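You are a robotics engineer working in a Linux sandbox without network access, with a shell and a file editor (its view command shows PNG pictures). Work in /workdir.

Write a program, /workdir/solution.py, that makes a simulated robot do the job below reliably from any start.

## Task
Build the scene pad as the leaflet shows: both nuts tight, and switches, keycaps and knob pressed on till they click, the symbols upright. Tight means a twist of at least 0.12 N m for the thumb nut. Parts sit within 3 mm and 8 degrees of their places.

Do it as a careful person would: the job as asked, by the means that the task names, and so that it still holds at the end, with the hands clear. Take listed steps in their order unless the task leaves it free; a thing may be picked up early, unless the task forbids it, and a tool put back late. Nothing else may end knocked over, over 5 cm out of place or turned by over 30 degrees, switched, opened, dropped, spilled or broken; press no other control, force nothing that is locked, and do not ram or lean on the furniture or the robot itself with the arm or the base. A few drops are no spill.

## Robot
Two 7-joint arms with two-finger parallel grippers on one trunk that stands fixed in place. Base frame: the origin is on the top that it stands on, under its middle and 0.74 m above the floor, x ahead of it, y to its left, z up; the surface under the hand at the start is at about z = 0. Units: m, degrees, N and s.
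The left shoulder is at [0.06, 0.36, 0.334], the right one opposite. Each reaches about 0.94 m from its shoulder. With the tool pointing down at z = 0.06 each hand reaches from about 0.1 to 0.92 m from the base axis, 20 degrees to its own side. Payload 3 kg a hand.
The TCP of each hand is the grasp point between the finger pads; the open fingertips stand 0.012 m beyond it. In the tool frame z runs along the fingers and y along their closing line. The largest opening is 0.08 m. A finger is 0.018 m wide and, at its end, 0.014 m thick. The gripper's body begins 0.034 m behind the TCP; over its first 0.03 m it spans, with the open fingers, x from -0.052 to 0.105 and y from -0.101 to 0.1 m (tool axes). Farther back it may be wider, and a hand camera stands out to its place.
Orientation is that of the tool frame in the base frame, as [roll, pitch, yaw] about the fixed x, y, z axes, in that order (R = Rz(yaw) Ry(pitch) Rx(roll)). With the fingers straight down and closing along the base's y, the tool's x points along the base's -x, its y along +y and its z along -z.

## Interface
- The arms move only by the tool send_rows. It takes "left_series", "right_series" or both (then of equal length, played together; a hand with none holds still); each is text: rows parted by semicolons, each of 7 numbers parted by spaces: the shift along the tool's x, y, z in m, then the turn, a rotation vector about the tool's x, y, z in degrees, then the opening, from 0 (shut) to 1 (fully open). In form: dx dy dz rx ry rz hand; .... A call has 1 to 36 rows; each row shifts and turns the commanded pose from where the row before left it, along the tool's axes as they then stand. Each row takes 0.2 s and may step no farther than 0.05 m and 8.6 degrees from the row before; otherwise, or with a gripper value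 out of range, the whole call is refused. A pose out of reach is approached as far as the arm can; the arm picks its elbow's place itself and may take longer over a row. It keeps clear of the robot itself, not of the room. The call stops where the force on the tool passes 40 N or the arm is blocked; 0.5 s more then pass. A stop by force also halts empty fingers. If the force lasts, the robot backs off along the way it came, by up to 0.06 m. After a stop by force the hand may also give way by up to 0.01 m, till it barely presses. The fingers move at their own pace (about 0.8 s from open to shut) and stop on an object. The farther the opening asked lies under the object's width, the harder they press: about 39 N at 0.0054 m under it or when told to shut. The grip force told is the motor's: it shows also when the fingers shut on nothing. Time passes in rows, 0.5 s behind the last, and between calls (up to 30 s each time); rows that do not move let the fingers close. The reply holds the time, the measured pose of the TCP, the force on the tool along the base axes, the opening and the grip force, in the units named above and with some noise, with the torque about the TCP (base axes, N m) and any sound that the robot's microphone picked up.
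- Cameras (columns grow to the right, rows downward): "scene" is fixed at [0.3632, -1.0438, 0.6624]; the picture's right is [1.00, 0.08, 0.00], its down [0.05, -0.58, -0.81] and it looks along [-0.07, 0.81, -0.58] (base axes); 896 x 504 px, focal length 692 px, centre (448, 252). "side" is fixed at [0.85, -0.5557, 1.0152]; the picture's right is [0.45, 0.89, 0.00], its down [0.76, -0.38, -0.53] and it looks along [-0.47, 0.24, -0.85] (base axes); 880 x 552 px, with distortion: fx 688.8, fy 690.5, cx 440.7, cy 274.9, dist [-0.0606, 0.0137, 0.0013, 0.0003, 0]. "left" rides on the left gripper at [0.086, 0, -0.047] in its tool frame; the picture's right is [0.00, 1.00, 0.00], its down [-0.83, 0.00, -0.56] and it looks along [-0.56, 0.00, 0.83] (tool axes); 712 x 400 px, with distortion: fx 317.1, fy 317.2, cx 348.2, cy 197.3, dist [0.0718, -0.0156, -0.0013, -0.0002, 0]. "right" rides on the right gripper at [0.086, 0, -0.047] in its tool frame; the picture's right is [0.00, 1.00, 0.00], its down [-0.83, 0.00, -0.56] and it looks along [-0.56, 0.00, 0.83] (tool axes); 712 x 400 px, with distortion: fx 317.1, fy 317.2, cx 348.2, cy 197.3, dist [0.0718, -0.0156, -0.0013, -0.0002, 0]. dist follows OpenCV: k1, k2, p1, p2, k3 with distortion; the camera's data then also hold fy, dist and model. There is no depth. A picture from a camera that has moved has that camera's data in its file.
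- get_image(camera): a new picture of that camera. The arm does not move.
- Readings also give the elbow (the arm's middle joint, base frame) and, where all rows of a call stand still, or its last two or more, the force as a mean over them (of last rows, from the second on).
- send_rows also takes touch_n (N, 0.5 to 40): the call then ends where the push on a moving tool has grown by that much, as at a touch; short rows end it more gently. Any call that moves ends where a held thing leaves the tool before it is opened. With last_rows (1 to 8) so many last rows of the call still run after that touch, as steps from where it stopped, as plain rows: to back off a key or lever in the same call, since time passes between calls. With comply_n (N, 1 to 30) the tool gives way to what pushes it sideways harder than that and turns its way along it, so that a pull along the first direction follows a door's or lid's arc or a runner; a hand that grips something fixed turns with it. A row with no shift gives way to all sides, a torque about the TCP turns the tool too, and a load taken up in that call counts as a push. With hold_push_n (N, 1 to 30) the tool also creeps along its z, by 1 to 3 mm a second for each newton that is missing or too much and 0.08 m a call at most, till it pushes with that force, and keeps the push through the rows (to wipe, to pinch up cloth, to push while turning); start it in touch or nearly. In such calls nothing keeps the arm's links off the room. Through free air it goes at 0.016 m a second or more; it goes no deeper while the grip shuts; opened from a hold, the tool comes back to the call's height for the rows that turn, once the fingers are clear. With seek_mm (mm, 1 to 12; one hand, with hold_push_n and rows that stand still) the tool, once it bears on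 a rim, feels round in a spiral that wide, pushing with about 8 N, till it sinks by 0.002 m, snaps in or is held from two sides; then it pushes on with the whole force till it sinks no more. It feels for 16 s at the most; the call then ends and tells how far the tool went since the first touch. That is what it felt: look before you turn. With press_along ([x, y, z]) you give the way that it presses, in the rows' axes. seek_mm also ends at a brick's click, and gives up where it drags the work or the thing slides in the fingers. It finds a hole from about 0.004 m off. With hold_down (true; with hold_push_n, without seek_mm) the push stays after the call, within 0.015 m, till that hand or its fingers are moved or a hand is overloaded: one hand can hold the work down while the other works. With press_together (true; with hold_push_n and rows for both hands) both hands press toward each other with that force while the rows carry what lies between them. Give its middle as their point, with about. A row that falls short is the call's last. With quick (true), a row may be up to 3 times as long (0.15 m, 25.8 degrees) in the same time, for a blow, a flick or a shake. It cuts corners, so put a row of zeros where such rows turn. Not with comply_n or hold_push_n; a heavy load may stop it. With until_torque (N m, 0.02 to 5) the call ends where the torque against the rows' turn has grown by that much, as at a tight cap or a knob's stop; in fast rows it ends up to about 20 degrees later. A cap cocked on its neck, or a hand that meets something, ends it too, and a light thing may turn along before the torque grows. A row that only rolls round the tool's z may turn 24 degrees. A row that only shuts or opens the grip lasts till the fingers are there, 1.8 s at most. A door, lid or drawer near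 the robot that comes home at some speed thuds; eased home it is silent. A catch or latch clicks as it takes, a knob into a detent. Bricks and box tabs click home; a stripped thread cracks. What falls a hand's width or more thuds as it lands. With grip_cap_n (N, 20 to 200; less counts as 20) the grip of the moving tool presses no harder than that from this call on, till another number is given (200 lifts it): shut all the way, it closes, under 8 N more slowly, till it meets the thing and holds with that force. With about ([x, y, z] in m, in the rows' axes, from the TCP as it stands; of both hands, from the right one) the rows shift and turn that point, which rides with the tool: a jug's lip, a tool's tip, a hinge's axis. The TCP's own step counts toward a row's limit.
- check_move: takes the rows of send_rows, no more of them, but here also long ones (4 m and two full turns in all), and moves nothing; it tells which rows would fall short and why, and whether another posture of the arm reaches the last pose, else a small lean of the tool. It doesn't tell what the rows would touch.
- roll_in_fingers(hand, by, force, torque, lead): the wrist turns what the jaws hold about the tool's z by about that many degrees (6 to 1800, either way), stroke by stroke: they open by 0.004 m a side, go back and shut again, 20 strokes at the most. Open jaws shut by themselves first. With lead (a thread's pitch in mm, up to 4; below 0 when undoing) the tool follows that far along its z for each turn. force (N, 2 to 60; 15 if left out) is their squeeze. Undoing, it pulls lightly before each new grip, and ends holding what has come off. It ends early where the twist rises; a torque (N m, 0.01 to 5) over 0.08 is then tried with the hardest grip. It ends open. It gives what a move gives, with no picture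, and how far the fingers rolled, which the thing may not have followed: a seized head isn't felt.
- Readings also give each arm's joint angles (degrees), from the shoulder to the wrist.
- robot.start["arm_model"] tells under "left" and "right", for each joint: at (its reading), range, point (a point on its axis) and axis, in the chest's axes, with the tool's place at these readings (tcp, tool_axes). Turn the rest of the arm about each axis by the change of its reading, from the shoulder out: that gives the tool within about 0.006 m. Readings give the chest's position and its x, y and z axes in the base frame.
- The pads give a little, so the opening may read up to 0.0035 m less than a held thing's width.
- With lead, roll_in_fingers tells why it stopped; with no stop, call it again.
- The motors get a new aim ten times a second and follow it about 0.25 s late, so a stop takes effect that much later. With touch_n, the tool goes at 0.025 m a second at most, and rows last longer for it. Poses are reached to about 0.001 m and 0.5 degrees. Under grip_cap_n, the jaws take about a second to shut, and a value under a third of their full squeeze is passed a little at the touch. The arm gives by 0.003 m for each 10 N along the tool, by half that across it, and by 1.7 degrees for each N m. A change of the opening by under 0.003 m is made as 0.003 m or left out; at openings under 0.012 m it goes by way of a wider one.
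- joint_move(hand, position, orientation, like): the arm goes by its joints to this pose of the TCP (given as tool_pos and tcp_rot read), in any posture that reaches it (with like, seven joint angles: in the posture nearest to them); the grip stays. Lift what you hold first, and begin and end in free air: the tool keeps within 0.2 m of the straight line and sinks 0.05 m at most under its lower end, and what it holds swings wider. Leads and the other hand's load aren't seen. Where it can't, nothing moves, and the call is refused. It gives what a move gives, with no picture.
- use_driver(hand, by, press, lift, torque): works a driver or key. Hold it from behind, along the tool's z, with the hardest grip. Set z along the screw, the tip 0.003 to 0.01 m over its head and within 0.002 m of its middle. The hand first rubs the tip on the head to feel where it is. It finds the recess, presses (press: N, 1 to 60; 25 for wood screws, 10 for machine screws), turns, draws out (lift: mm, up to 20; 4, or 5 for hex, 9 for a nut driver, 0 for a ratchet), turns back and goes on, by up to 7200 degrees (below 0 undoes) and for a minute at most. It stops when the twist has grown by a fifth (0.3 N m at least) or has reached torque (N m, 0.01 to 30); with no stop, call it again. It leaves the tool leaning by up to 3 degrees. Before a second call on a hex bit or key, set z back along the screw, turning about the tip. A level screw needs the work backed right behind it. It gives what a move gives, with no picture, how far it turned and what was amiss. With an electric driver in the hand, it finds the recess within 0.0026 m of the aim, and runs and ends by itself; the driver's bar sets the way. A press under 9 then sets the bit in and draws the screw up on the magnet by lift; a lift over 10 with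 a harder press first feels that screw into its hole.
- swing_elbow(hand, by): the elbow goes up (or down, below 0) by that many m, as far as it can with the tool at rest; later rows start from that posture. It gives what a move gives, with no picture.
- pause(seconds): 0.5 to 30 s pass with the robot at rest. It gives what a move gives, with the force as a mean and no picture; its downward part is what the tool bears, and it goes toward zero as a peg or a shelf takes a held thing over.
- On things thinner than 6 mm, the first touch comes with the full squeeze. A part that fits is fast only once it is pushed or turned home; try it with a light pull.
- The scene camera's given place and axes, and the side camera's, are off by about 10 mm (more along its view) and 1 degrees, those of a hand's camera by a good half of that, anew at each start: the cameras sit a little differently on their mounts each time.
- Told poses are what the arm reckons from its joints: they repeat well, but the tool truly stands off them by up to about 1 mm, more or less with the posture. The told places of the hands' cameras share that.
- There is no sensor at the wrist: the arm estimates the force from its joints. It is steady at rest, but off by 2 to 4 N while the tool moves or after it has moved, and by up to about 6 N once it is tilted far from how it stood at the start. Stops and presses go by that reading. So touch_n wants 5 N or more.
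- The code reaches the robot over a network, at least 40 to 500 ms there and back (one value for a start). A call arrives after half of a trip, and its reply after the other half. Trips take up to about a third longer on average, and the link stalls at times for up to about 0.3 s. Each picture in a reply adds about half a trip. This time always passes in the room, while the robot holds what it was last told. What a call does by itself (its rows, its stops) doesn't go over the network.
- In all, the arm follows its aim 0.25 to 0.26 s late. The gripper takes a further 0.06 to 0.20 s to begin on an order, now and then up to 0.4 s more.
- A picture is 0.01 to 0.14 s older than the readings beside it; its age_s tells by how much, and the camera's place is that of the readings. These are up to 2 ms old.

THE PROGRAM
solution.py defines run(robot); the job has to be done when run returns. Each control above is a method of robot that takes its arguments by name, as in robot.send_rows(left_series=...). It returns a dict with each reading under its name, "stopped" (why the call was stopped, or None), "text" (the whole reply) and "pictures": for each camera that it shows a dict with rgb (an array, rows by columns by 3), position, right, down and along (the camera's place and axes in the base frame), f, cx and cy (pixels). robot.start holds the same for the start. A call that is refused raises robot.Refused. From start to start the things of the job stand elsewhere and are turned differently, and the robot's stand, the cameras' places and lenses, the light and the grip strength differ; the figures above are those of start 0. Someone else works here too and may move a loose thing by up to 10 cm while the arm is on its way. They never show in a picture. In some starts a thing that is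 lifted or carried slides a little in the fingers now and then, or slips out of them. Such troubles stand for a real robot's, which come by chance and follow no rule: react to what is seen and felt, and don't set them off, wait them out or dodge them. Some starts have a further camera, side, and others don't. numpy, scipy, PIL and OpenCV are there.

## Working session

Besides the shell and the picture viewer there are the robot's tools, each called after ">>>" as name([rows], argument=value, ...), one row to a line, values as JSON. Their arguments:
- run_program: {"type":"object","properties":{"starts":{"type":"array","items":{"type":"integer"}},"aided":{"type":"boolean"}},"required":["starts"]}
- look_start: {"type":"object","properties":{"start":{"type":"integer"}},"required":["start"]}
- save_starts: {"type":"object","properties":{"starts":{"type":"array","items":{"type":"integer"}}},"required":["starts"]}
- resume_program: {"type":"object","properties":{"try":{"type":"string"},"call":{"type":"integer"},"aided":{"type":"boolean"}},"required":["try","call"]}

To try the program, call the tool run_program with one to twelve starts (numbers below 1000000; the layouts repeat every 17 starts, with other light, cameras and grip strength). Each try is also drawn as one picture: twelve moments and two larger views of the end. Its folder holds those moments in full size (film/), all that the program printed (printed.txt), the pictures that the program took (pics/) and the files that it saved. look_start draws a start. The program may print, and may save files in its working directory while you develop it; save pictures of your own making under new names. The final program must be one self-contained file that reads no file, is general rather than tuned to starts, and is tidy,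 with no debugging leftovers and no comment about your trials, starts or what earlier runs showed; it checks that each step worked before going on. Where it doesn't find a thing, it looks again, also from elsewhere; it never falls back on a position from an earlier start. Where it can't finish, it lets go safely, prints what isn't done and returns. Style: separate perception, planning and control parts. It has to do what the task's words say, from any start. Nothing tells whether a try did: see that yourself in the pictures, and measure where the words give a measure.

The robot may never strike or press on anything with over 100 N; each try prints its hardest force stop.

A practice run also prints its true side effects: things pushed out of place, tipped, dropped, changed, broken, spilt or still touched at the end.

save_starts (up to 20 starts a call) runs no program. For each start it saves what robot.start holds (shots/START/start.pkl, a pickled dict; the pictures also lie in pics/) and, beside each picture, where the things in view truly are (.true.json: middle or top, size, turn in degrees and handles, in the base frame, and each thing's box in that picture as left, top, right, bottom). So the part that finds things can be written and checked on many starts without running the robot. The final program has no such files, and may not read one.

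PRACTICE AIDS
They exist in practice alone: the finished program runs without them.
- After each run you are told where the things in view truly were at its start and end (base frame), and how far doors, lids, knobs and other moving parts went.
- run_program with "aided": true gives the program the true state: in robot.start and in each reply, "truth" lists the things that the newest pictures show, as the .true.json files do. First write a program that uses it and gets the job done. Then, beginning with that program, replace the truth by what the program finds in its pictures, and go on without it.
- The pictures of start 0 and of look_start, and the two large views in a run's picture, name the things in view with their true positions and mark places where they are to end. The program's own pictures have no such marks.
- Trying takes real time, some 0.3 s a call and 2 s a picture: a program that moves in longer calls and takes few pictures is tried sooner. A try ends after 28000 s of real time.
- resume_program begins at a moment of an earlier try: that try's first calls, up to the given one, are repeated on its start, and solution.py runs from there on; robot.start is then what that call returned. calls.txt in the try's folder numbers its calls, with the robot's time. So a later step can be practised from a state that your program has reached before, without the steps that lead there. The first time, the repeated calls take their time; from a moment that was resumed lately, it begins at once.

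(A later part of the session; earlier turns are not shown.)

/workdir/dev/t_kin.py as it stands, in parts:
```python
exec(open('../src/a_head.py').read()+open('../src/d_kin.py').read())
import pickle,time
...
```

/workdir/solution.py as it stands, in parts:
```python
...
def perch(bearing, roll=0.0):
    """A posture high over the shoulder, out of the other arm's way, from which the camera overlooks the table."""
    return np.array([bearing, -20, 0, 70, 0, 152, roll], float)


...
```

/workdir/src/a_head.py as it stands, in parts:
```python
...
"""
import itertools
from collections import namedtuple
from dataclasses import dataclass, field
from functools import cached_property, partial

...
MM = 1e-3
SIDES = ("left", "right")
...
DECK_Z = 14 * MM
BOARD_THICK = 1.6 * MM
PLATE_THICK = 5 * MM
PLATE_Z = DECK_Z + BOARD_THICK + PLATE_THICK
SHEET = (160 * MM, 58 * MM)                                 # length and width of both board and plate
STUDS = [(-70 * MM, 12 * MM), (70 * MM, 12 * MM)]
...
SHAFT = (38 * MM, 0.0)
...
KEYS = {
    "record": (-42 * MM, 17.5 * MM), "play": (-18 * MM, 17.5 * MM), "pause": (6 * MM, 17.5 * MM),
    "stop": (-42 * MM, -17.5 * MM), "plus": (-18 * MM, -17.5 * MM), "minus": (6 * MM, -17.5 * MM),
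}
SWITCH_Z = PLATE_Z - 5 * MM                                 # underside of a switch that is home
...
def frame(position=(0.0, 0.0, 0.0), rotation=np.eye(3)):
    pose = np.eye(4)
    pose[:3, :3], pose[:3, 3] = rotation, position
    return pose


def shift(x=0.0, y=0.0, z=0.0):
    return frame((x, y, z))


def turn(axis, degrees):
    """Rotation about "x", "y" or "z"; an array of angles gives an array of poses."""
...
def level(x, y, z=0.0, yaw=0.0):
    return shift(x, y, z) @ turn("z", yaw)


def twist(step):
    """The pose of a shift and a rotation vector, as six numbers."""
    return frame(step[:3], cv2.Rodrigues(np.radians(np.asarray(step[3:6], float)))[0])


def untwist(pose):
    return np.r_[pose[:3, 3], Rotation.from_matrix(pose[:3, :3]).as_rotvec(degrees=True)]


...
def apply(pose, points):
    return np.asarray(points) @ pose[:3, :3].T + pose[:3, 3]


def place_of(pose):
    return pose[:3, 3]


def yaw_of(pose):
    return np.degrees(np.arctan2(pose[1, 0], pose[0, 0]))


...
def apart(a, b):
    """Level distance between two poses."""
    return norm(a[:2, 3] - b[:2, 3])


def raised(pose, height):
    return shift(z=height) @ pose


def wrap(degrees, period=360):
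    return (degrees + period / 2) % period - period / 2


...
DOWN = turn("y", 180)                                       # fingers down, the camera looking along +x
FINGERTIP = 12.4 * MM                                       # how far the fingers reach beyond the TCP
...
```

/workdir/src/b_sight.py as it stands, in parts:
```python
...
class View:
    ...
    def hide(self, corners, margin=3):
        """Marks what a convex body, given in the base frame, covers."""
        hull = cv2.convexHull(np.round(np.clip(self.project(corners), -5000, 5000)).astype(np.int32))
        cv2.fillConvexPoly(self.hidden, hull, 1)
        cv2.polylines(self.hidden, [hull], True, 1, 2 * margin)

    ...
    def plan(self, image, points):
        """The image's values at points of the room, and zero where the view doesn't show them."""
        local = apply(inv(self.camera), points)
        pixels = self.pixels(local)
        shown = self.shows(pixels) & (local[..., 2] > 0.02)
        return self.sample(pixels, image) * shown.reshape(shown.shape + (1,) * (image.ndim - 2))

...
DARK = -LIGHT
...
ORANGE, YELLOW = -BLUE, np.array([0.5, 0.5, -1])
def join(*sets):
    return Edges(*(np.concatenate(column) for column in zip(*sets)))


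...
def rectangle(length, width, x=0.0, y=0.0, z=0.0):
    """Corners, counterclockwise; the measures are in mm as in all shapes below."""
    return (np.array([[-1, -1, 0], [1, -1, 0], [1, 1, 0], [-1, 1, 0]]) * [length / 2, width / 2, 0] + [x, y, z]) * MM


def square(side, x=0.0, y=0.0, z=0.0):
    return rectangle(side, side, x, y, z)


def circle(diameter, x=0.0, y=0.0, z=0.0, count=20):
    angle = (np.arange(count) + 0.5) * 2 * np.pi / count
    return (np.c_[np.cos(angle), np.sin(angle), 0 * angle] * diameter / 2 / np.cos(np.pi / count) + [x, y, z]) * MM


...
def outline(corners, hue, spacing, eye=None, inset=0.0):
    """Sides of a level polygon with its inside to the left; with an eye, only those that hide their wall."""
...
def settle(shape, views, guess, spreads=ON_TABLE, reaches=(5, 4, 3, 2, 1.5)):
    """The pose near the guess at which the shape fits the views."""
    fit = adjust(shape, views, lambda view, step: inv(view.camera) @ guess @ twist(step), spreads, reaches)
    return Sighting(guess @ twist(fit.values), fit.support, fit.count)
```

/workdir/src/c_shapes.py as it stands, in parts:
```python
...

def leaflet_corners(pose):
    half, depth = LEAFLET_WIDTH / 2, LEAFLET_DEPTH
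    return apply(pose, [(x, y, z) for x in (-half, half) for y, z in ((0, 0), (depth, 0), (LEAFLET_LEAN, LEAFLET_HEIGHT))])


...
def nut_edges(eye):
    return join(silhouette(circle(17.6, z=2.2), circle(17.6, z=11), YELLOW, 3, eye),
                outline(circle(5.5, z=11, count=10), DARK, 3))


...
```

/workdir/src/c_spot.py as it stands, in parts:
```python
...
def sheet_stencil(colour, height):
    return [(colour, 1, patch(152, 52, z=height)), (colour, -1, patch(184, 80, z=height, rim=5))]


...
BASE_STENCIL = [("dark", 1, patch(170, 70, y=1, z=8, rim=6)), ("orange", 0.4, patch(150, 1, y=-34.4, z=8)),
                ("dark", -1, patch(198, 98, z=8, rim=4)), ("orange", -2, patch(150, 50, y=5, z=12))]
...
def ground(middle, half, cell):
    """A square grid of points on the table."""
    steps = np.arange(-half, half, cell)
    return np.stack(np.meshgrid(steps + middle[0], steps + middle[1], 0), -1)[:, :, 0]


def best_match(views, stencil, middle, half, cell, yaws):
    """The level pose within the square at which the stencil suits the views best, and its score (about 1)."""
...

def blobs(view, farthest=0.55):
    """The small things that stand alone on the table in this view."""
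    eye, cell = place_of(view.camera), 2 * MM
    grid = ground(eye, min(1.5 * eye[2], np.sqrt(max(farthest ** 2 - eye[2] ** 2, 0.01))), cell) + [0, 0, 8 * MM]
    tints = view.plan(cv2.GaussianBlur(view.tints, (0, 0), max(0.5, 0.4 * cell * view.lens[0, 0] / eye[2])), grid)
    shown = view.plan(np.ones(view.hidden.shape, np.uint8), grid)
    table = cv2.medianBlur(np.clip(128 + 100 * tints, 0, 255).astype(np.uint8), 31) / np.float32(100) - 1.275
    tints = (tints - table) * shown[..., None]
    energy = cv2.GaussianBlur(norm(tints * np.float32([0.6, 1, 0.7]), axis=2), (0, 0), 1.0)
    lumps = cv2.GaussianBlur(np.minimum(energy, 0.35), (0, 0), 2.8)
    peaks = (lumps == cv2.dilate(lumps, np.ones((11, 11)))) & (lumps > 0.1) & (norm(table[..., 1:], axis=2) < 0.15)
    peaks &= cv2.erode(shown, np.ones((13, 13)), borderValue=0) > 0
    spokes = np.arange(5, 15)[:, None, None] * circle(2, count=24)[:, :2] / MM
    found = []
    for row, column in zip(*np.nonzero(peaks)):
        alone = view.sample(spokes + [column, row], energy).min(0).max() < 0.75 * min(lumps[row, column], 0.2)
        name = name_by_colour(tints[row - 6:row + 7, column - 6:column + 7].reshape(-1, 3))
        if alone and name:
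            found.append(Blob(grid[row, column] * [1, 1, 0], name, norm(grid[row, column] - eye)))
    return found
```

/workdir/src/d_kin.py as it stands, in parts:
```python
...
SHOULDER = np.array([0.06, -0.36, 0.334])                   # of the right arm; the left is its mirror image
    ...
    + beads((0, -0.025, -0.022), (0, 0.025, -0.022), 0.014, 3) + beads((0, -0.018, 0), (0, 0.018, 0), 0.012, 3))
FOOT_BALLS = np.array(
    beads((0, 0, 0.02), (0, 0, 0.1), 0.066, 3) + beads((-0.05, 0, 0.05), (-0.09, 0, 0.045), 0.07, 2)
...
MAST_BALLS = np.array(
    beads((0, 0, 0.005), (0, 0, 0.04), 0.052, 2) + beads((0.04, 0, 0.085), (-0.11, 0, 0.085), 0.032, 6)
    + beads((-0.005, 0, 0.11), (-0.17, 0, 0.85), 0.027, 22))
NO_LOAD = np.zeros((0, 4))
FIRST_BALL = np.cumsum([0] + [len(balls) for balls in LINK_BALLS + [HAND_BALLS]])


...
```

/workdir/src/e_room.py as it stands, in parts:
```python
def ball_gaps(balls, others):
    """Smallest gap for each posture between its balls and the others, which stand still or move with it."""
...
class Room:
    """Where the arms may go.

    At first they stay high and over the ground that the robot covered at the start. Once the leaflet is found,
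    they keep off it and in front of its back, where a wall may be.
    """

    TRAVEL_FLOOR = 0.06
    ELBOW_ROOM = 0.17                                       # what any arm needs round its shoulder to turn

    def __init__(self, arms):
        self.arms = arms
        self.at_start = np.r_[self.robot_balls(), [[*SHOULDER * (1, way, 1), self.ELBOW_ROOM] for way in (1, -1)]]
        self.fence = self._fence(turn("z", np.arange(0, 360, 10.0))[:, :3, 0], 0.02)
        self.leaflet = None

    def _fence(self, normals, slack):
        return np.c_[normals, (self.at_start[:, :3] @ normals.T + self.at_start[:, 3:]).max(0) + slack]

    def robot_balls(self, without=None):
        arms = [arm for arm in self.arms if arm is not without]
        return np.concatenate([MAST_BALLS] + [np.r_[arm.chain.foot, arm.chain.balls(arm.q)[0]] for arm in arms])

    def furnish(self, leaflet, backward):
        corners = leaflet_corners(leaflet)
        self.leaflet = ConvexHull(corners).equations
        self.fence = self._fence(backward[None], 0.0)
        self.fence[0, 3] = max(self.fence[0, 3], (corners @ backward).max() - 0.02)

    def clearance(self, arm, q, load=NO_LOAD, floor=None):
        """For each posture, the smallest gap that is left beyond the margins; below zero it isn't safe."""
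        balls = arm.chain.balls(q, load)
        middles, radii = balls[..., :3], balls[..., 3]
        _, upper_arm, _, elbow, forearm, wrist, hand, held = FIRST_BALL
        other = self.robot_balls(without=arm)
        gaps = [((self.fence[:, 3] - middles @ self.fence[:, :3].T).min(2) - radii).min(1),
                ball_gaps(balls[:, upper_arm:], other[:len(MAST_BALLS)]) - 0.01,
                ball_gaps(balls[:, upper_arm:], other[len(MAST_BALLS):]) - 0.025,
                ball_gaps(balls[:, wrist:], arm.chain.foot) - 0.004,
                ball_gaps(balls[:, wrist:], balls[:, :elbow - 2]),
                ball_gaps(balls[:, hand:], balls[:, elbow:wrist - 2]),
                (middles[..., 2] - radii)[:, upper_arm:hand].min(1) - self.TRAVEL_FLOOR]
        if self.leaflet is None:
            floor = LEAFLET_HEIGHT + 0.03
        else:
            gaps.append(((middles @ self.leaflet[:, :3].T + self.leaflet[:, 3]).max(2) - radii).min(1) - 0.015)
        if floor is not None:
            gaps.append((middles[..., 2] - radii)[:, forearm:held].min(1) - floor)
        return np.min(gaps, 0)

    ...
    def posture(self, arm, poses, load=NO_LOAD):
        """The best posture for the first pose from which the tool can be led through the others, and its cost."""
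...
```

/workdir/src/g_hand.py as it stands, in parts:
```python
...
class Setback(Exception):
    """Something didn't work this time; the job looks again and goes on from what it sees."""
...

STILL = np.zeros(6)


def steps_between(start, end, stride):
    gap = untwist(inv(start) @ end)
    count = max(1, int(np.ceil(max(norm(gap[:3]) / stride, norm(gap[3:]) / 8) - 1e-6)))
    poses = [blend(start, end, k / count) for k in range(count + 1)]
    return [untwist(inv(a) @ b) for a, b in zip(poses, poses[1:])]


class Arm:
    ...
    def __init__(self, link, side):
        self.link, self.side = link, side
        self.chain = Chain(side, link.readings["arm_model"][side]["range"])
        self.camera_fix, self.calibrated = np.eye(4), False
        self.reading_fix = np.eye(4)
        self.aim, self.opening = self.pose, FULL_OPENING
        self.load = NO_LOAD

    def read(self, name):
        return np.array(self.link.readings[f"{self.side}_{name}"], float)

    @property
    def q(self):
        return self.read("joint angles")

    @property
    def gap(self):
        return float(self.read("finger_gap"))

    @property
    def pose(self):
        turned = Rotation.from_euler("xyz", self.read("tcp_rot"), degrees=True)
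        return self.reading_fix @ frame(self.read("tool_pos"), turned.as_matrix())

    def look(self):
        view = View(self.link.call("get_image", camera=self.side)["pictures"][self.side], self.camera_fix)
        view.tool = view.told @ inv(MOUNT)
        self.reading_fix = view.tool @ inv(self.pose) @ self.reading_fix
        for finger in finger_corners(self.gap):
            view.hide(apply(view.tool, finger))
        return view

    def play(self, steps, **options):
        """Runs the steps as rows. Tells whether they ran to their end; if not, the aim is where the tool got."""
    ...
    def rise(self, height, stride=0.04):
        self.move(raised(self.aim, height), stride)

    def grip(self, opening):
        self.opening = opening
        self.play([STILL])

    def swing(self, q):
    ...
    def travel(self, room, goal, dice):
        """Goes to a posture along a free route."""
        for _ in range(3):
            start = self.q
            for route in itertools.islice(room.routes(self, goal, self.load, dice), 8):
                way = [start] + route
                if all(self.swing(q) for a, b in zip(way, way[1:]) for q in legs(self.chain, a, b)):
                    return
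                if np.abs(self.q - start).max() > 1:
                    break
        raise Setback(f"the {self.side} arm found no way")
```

View /workdir/tmp/a.png

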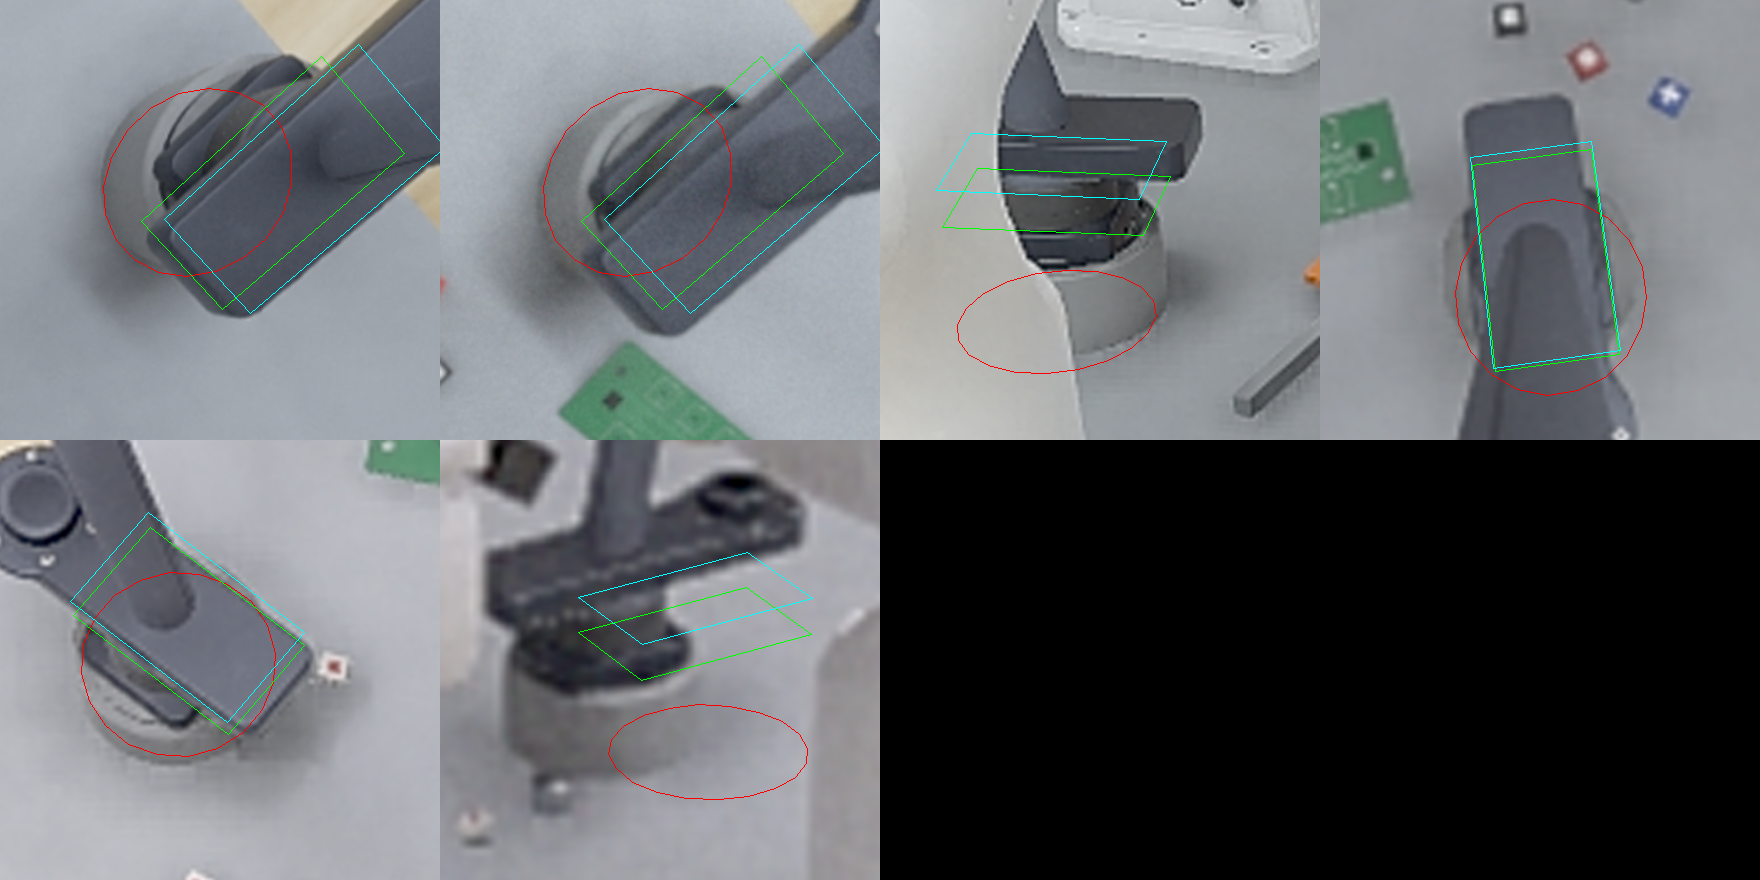

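```bash
cd /workdir; python - <<'E'
s=open('src/a_head.py').read()
s=s.replace("import itertools\nfrom collections import namedtuple\nfrom dataclasses import dataclass, field\n","import copy\nimport itertools\nfrom collections import namedtuple\n")
open('src/a_head.py','w').write(s)
s=open('src/c_shapes.py').read()
s=s.replace("circle(17.6, z=2.2), circle(17.6, z=11)","circle(17.35, z=2.2), circle(17.35, z=11)")
s+='''

# A kind of part: its edges, its width between the fingers, its box, the number of turns about its axis that
# leave it the same, and the places of the fingertips on it.
Kind = namedtuple("Kind", "name edges width size turns grips")


def small_kind(name, edges, width, height, turns, tips, sides=4):
    grips = [level(0, 0, tips * MM, yaw) for yaw in np.arange(sides) * 360 / sides]
    return Kind(name, edges, width * MM, np.array([width, width, height]) * MM, turns, grips)


BOARD = Kind("board", board_edges, 12 * MM, np.array([*SHEET, BOARD_THICK]), 1,
             [level(*SHAFT, 2.8 * MM, yaw) for yaw in (90, -90)])
PLATE = Kind("plate", plate_edges, SHEET[1], np.array([*SHEET, PLATE_THICK]), 1,
             [level(0, 0, 0.5 * MM, yaw) @ shift(-22 * MM) for yaw in (0, 180)])
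NUT = small_kind("nut", nut_edges, 17.4, 11, 12, 3, 12)
SWITCH = small_kind("switch", switch_edges, 15.6, 15, 4, 3)
KNOB = small_kind("knob", knob_edges, 20, 16, 12, 4, 12)
CAPS = {name: small_kind(name, partial(cap_edges, name), 18, 10, turns, 0.7)
        for name, turns in zip(KEYS, (4, 1, 2, 4, 4, 2))}
SHEET_COLOURS = {"board": "green", "plate": "orange"}

# A place in the pad: the part's pose there, how high over it the part can first touch, and how far it must
# then sink to have found its way in.
Seat = namedtuple("Seat", "label kind pose entry entered")
SEATS = (
    [Seat("board", BOARD, shift(z=DECK_Z), 20 * MM, 12 * MM),
     Seat("plate", PLATE, shift(z=PLATE_Z - PLATE_THICK), 18.4 * MM, 11 * MM)]
    + [Seat(f"{side} nut", NUT, shift(*stud, PLATE_Z), 13.4 * MM, 8 * MM) for side, stud in zip(SIDES, STUDS)]
    + [Seat(f"{name} switch", SWITCH, shift(*key, SWITCH_Z), 6 * MM, 3.6 * MM) for name, key in KEYS.items()]
    + [Seat(f"{name} cap", CAPS[name], shift(*key, 27.1 * MM), 4 * MM, 4 * MM) for name, key in KEYS.items()]
    + [Seat("knob", KNOB, shift(*SHAFT, 27 * MM), 10 * MM, 8 * MM)])


def box_corners(pose, size, margin=0.0):
    length, width, height = np.asarray(size) / MM + margin / MM * np.array([2, 2, 1])
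    return apply(pose, np.r_[rectangle(length, width), rectangle(length, width, z=height)])
'''
open('src/c_shapes.py','w').write(s)

s=open('src/c_spot.py').read()
s=s[:s.index('def blobs')]+'''def blobs(view):
    """The small things that stand alone on the table in this view."""
    eye, cell = place_of(view.camera), 2 * MM
    grid = ground(eye, min(1.6 * eye[2], 0.4), cell) + [0, 0, 8 * MM]
'''+s[s.index('    tints = view.plan(cv2.GaussianBlur'):]
s+='''

def locate(kind, view, guess):
    """The pose of a part that the view shows within a few millimetres and degrees of the guess."""
    if kind.name in SHEET_COLOURS:
        return settle(kind.edges, [view], guess, (6 * MM, 6 * MM, 5 * MM, 4, 4, 4), (16, 12, 8, 5, 3, 2, 1.5))
    upright = level(*place_of(guess)[:2], 0, yaw_of(guess))
    return settle(kind.edges, [view], upright, (4 * MM, 4 * MM, 0.5 * MM, 0.1, 0.1, 8), (9, 6, 4, 3, 2, 1.5))


def discover(kind, view, rough):
    """The pose of a part whose place is roughly known, but not how it is turned."""
    step = 180 if kind.name in SHEET_COLOURS else 18 if kind.turns < 12 else 30
    sightings = [locate(kind, view, rough @ turn("z", yaw)) for yaw in np.arange(0, 360 / kind.turns, step)]
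    return locate(kind, view, max(sightings, key=lambda sighting: sighting.support).pose)
'''
open('src/c_spot.py','w').write(s)
E
cat > src/c_watch.py <<'E'


PAD_BOX = np.array([176, 76, 16]) * MM
LOOK_ALIKES = {"nut": ["pause"], "pause": ["nut"], "knob": ["stop"], "stop": ["knob"]}


class Bench:
    """What is known about the table: the pad, the leaflet, the loose parts and the ground not yet searched."""

    def __init__(self, leaflet, pad):
        self.leaflet, self.pad = leaflet, pad
        self.mounted = []
        self.sheets = {"board": None, "plate": None}        # those that lie loose, with their poses once seen
        self.rest = None                                    # where the plate lay on its rails
        self.blobs = []
        self.search_anew()

    def search_anew(self):
        cells = ground((0, 0), 0.52, 0.04).reshape(-1, 3)
        self.unseen = apply(self.pad, cells[np.abs(cells[:, 1]) < 0.34])

    def note(self, view):
        """Replaces what was known by what the view shows, as far as it shows it well."""
        view, eye = copy.copy(view), place_of(view.camera)
        view.hidden = view.hidden.copy()
        view.hide(box_corners(self.pad, PAD_BOX + [0, 0, 0.015 * bool(self.mounted)], 2 * MM))
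        self._note_sheets(view)
        for pose in self.sheets.values():
            if pose is not None:
                view.hide(box_corners(pose, (*SHEET, PLATE_THICK), 2 * MM))

        def shown(places):
            around = np.reshape(places, (-1, 1, 3)) + square(36, z=8)
            near = (np.abs(around - eye)[..., :2] < min(1.5 * eye[2], 0.33)).all((1, 2))
            return near & view.plan(np.ones(view.hidden.shape, np.uint8), around).all(1)

        fresh = blobs(view)
        kept = []
        for old in self.blobs:
            twins = [k for k, new in enumerate(fresh) if norm(new.place - old.place) < 0.018]
            if twins and fresh[twins[0]].distance > 1.3 * old.distance:
                fresh[twins[0]] = old
            elif not twins and not shown(old.place)[0]:
                kept.append(old)
        self.blobs = kept + fresh
        if len(self.unseen):
            self.unseen = self.unseen[~shown(self.unseen)]

    def _note_sheets(self, view):
        eye = place_of(view.camera)
        for name in self.sheets:
            if eye[2] > 0.2:
                stencil = sheet_stencil(SHEET_COLOURS[name], 10)
                pose, score = best_match([view], stencil, eye, min(1.6 * eye[2], 0.7), 5 * MM, range(0, 180, 6))
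                if score > 0.75:
                    self.sheets[name] = raised(pose, 8 * MM)

    def leads(self, kind):
        """Rough poses at which such a part may lie, the likeliest first."""
        if kind.name in SHEET_COLOURS:
            return [pose for pose in [self.sheets[kind.name]] if pose is not None]
        nearest_first = sorted(self.blobs, key=lambda blob: norm(blob.place - place_of(self.pad)))
        return [frame(blob.place) for name in [kind.name] + LOOK_ALIKES.get(kind.name, [])
                for blob in nearest_first if blob.name == name]

    def forget(self, place):
        self.blobs = [blob for blob in self.blobs if norm(blob.place[:2] - place[:2]) > 0.015]

    def clutter(self, but=None):
        """Balls that stand for what lies on the table, without the part at the given pose."""
        balls = [(*blob.place[:2], 0.006, 0.0125) for blob in self.blobs
                 if but is None or norm(blob.place[:2] - but[:2, 3]) > 0.015]
        for pose, size, height in [(self.pad, PAD_BOX, 0.005), (self.pad, (0.16, 0.05), 0.032)] + [
                (pose, SHEET, 0.0) for pose in self.sheets.values()
                if pose is not None and (but is None or apart(pose, but) > 0.03)]:
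            places = np.meshgrid(*(np.linspace(-0.5, 0.5, count) * (side - 0.018) for side, count in zip(size, (12, 4))))
            balls += [(*apply(pose, (x, y, height)), 0.01) for x, y in zip(*map(np.ravel, places))]
        if self.rest is not None:
            balls += [(*apply(self.rest, (x, y, -0.006)), 0.007) for x in (-0.045, 0.045)
                      for y in np.arange(-0.135, 0.04, 0.01)]
        return np.array(balls)

    @property
    def top(self):
        """The pad's uppermost large part: its edges, its pose in the pad and its stencil."""
        if len(self.mounted) >= 2:
            return plate_edges, SEATS[1].pose, sheet_stencil("orange", PLATE_Z / MM)
        if self.mounted:
            return covered_base_edges, np.eye(4), sheet_stencil("green", DECK_Z / MM)
        return base_edges, np.eye(4), BASE_STENCIL

    def track_pad(self, views, wide=False):
        """Measures the pad anew, since it slides easily. Tells whether it was found."""
        edges, seat, stencil = self.top
        guess = self.pad
        if wide:
            yaws = yaw_of(guess) + np.arange(-60, 61, 4)
            guess = best_match(views, stencil, place_of(guess), 0.25, 3 * MM, yaws)[0]
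        for reaches in ((5, 3, 2, 1.5), (20, 15, 10, 7, 5, 3, 2, 1.5)):
            sighting = settle(edges, views, guess @ seat, (4 * MM, 4 * MM, 1.5 * MM, 0.3, 0.3, 3), reaches)
            if sighting.support > 0.5 and sighting.count > 30:
                self.pad = sighting.pose @ inv(seat)
                return True
        return False
E
python - <<'E'
s=open('/workdir/src/c_shapes.py').read()
s=s.replace('''def leaflet_corners''','''def covered_base_edges(eye):
    return join(outline(rectangle(175.3, 75.7, z=7.4), DARK, 4, eye, 4),
                outline(rectangle(160.1, 4.3, y=-34.4, z=8.7), ORANGE, 4))


def leaflet_corners''')
open('/workdir/src/c_shapes.py','w').write(s)

s=open('/workdir/src/e_room.py').read()
s=s.replace("TRAVEL_FLOOR = 0.06","TRAVEL_FLOOR = 0.055")
s=s.replace('''        self.arms = arms
        self.at_start''','''        self.arms, self.leaflet, self.clutter = arms, None, None
        self.at_start''').replace('''0.02)
        self.leaflet = None
''','''0.02)
''')
s=s.replace('''    def robot_balls(self, without=None):
        arms = [arm for arm in self.arms if arm is not without]
        return np.concatenate([MAST_BALLS] + [np.r_[arm.chain.foot, arm.chain.balls(arm.q)[0]] for arm in arms])
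''','''    def robot_balls(self, without=None):
        """The mast and the arms. Once the room is furnished, the arm that doesn't work waits on its perch."""
        resting = without is not None and self.leaflet is not None
        return np.concatenate([MAST_BALLS] + [np.r_[arm.chain.foot, arm.chain.balls(PERCH if resting else arm.q)[0]]
                                              for arm in self.arms if arm is not without])

    def in_the_way(self, arm, q):
        """The balls of the robot that can hide the table from this arm's camera."""
        return np.r_[self.robot_balls(without=arm), arm.chain.foot, arm.chain.balls(q)[0, :FIRST_BALL[6]]]
''')
s=s.replace('''        if floor is not None:
            gaps.append((middles[..., 2] - radii)[:, forearm:held].min(1) - floor)
''','''        heights = middles[..., 2] - radii
        if floor is not None:
            gaps.append(heights[:, forearm:].min(1) - floor)
        elif self.clutter is not None:
            body = slice(hand, held - FINGER_BALLS)
            gaps += [heights[:, body].min(1) - 0.008, ball_gaps(balls[:, body], self.clutter) - 0.004]
''')
s=s.replace('''                ball_gaps(balls[:, hand:], balls[:, elbow:wrist - 2]),
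                (middles[..., 2] - radii)[:, upper_arm:hand].min(1) - self.TRAVEL_FLOOR]''','''                ball_gaps(balls[:, hand:], balls[:, elbow:wrist - 2]),
                heights[:, upper_arm:hand].min(1) - self.TRAVEL_FLOOR]''')
s=s.replace("        heights = middles[..., 2] - radii\n        if floor","        if floor")
s=s.replace("        middles, radii = balls[..., :3], balls[..., 3]\n","        middles, radii, heights = balls[..., :3], balls[..., 3], balls[..., 2] - balls[..., 3]\n")
open('/workdir/src/e_room.py','w').write(s)
s=open('/workdir/src/d_kin.py').read()
s=s.replace("FOOT_BALLS = np","FINGER_BALLS = 6                                            # the last of the hand's\nFOOT_BALLS = np",1)
s=s.replace("NO_LOAD = np.zeros((0, 4))\n","NO_LOAD = np.zeros((0, 4))\nPERCH = np.array([47.0, -20, 0, 70, 0, 152, 0])             # high over the shoulder; the camera overlooks the table\n")
open('/workdir/src/d_kin.py','w').write(s)
E
cat > src/f_grasp.py <<'E'


# ------------------------------------------------------------------------------------------------------
# Where to look from, and how to take and set down a part
# ------------------------------------------------------------------------------------------------------

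MOUNT = frame((0.086, 0, -0.047), Rotation.from_euler("xyz", (-34.2, 0, 90), degrees=True).as_matrix())
TIPS_TO_TOOL = DOWN @ shift(z=-FINGERTIP)
HOVER = 0.085                                               # height of the TCP over a place of work


def finger_corners(gap):
    """Corners of the two fingers in the tool frame."""
    profile = ((0, FINGERTIP), (0.0145, FINGERTIP), (0.028, -0.03), (0, -0.035))
    return [np.array([(x, way * (gap / 2 + y), z) for x in (-0.0095, 0.0095) for y, z in profile]) for way in (1, -1)]


def looking(point, yaw, lean, distance):
    """The tool pose from which the camera sees the point in its middle, leaning from the vertical toward the yaw."""
    camera = level(*point, yaw) @ DOWN @ turn("y", 34.2 - lean) @ frame(rotation=MOUNT[:3, :3]) @ shift(z=-distance)
    return camera @ inv(MOUNT)


def hovering(kind, tool):
    return raised(tool, HOVER + 0.025 * (kind.name in SHEET_COLOURS) - tool[2, 3])


def opening_for(kind):
    return kind.width + 0.012


def load_of(kind, held):
    """Balls for a part that has this pose in the tool frame; small parts vanish between the fingers."""
    if kind.name not in SHEET_COLOURS:
        return NO_LOAD
    places = [(x, y, 0) for x in np.linspace(-0.07, 0.07, 8) for y in (-0.019, 0.019)]
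    return np.c_[apply(held, places), np.full(len(places), 0.014)]


def fingers_clear(tool, opening, clutter):
    """Whether the open fingers can come straight down to this pose."""
    tips = tool @ shift(z=FINGERTIP)
    x, y, z = apply(inv(level(*place_of(tips), yaw_of(tips))), clutter[:, :3]).T
    lean = 0.016 * abs(tool[2, 0])
    gaps = np.hypot(np.maximum(np.abs(x) - 0.009 - lean, 0), np.maximum(np.abs(y) - opening / 2 - 0.016, 0))
    return bool(((gaps > clutter[:, 3]) | (z + clutter[:, 3] < -0.3 * MM)).all())


# How to move a part: the arm, the tool's pose on the part, and the part's pose at its goal.
Plan = namedtuple("Plan", "cost arm grip goal")


class Planner:
    def __init__(self, room, bench):
        self.room, self.bench = room, bench

    def outlook(self, arms, point, distance, yaws=range(0, 360, 45), leans=(18, 34.2, 48)):
        """The arm and posture that see the point most easily, or None. Earlier arms are preferred."""
        self.room.clutter = self.bench.clutter()
        options = []
        for rank, arm in enumerate(arms):
            for yaw, lean in itertools.product(yaws, leans):
                tool = looking(point, yaw, lean, distance)
                q, cost = self.room.posture(arm, [tool])
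                if q is not None and self._sees(arm, q, point):
                    options.append((cost + 25 * rank + 0.4 * abs(lean - 30), arm, q))
            if options and min(option[0] for option in options) < 30:
                break
        return min(options, key=lambda option: option[0])[1:] if options else None

    def _sees(self, arm, q, point):
        line = np.linspace(place_of(arm.chain.tool(q) @ MOUNT), point, 20)
        on_leaflet = ((line @ self.room.leaflet[:, :3].T + self.room.leaflet[:, 3]).max(1) < 0.01).any()
        return not on_leaflet and ball_gaps(np.c_[line, np.zeros(20)][None], self.room.in_the_way(arm, q))[0] > 0.012

    def _reach(self, arm, kind, tool, load=NO_LOAD):
        return self.room.posture(arm, [hovering(kind, tool), tool], load)[1]

    def _takes(self, arms, kind, part, grips):
        """Cost, arm and grip for each way to take the part."""
        self.room.clutter = self.bench.clutter(but=part)
        grips = [grip for grip in grips if fingers_clear(part @ grip, opening_for(kind), self.room.clutter)]
        ways = [(self._reach(arm, kind, part @ grip) + 15 * rank, arm, grip)
                for rank, arm in enumerate(arms) for grip in grips]
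        return [way for way in ways if np.isfinite(way[0])]

    def _plans(self, kind, takes, goals, fits=lambda tool: True):
        known, plans = {}, []
        for (cost, arm, grip), goal in itertools.product(takes, goals):
            tool = goal @ grip
            key = (arm.side, tuple(np.round(tool[:3].ravel(), 3)))
            if key not in known:
                known[key] = self._reach(arm, kind, tool, load_of(kind, inv(grip))) if fits(tool) else np.inf
            if np.isfinite(known[key]):
                plans.append(Plan(cost + known[key], arm, grip, goal))
        return plans

    def to_seat(self, arms, part, seat):
        """Plans that take the part straight to its seat, with the goal in the pad's frame."""
        kind, pad = seat.kind, self.bench.pad
        takes = self._takes(arms, kind, part, [grip @ TIPS_TO_TOOL for grip in kind.grips])
        self.room.clutter = None
        goals = [pad @ seat.pose @ turn("z", 360 * k / kind.turns) for k in range(kind.turns)]
        between_rows = kind.name not in ("board", "plate", "nut")
        plans = self._plans(kind, takes, goals, lambda tool: not between_rows or abs(tool[:3, 1] @ pad[:3, 1]) > 0.99)
        return [plan._replace(goal=inv(pad) @ plan.goal) for plan in plans]

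    def free_spots(self, kind, but=None):
        """Places of bare table near the pad that the arms reach easily, the best first."""
        spots = apply(self.bench.pad, ground((0, 0), 0.24, 0.02).reshape(-1, 3) * [1, 0.75, 1])
        spots = spots[(spots @ self.room.leaflet[:, :3].T + self.room.leaflet[:, 3]).max(1) > 0.06]
        clutter = np.r_[self.bench.clutter(but), np.c_[self.bench.unseen, np.zeros(len(self.bench.unseen))]]
        room = (cdist(spots[:, :2], clutter[:, :2]) - clutter[:, 3]).min(1) - norm(kind.size[:2]) / 2
        from_robot = cdist(spots[:, :2], [SHOULDER[:2], SHOULDER[:2] * (1, -1), (0.02, 0)]).min(1)
        merit = 4 * np.minimum(room, 0.035) + np.minimum(from_robot, 0.27) - 0.15 * norm(spots - place_of(self.bench.pad), axis=1)
        return spots[np.argsort(-merit)[:min(6, (room > 0.01).sum())]] * [1, 1, 0]

    def to_free_spot(self, arms, kind, part):
        """Plans that move a part which is hard to get at to where it is easy, with the hand leaning if need be."""
        yaws = [0] if kind.turns == 12 or kind.name in SHEET_COLOURS else [0, 22, -22]
        for tilts in ((0,), (-12, 15), (-24, 28, 40)):
            grips = [grip @ level(0, 0, 0.009 * abs(np.sin(np.radians(tilt))), yaw) @ DOWN @ turn("y", tilt) @ shift(z=-FINGERTIP)
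                     for grip in kind.grips for yaw in yaws for tilt in tilts]
            takes = sorted(self._takes(arms, kind, part, grips), key=lambda way: way[0])[:4]
            for spot in self.free_spots(kind, part) if takes else []:
                goals = [level(*spot, yaw_of(self.bench.pad) + yaw) for yaw in range(0, 360, 90)]
                plans = self._plans(kind, takes, goals,
                                    lambda tool: fingers_clear(tool, opening_for(kind), self.room.clutter))
                if plans:
                    return plans
        return []
E
python - <<'E'
s=open('/workdir/src/g_hand.py').read()
s=s.replace("        self.load = NO_LOAD\n","        self.kind = self.held = None                        # what the fingers hold, and its pose in the tool frame\n")
s=s.replace('''    def look(self):''','''    @property
    def load(self):
        return NO_LOAD if self.kind is None else load_of(self.kind, self.held)

    @property
    def push(self):
        return self.read("force")[2]

    def look(self):''')
s=s.replace('''    def grip(self, opening):
        self.opening = opening
        self.play([STILL])
''','''    def steer(self, target, tolerance=0.25 * MM, lever=0.03):
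        """Comes down on the target again and again, till the joints' friction leaves the tool on it."""
        for _ in range(6):
            miss = untwist(inv(self.pose) @ target)
            astray = norm((place_of(target) - place_of(self.pose))[:2]) + lever * np.radians(abs(miss[5]))
            if astray < tolerance and abs(miss[2]) < 1.5 * MM and norm(miss[3:5]) < 0.6:
                return
            aim = self.aim @ twist(miss * [1, 1, 0.7, 0.7, 0.7, 1])
            above = raised(aim, 5 * MM)
            if not self.play(steps_between(self.aim, above, 0.02) + [STILL] + steps_between(above, aim, 3 * MM) + [STILL]):
                raise Setback(f"the {self.side} hand was stopped while lining up")

    def touch(self, height, force=5.0):
        """Sinks slowly till the TCP is at that height or something bears it. Tells whether it touched."""
        start = self.aim
        steps = steps_between(start, raised(start, min(0.0, height - self.pose[2, 3])), 1.2 * MM)
        if self.play(steps + [STILL], touch_n=force):
            return False
        self.aim = raised(start, self.pose[2, 3] - start[2, 3])
        return True

    def press(self, force, until_click=True):
        """Pushes down step by step, up to the force, and lets up again. Tells whether it clicked, and the height reached."""
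        clicks, idle = self.link.clicks, min(self.push, 2.0)
        for _ in range(25):
            step = np.clip((force - self.push + idle) / STIFFNESS, 0.5 * MM, 1.5 * MM)
            ran = self.play(steps_between(self.aim, raised(self.aim, -step), step) + [STILL] * 2)
            if not ran or self.push - idle > force - 1.5 or (until_click and self.link.clicks > clicks):
                break
        height = self.pose[2, 3]
        self.rise(max(0.0, self.push - idle - 3) / STIFFNESS, 3 * MM)
        return self.link.clicks > clicks, height

    def grip(self, opening):
        self.opening = opening
        self.play([STILL], grip_cap_n=40)

    def roll(self, degrees, stride, lead=0.0, **options):
        """Turns about the tool's z and follows a thread. Tells whether it ran to its end, and how far it turned."""
        count, before = int(np.ceil(abs(degrees) / stride)), self.pose
        step = np.array([0, 0, lead / 360, 0, 0, 1]) * degrees / count
        ran = self.play([step] * count, **options)
        return ran, degrees / 2 + wrap(yaw_of(inv(before) @ self.pose) - degrees / 2)
''')
s=s.replace("STILL = np.zeros(6)\n","STILL = np.zeros(6)\nSTIFFNESS = 3600                                            # N a metre, of the arm along the tool\n")
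s=s.replace("        self.camera_fix, self.calibrated = np.eye(4), False\n","        self.camera_fix = np.eye(4)\n")
s=s.replace('''        for _ in range(3):
            start = self.q''','''        for _ in range(3):
            start = self.q
            if np.abs(goal - start).max() < 1:
                return''')
open('/workdir/src/g_hand.py','w').write(s)
E
```

```text
(no output)
```

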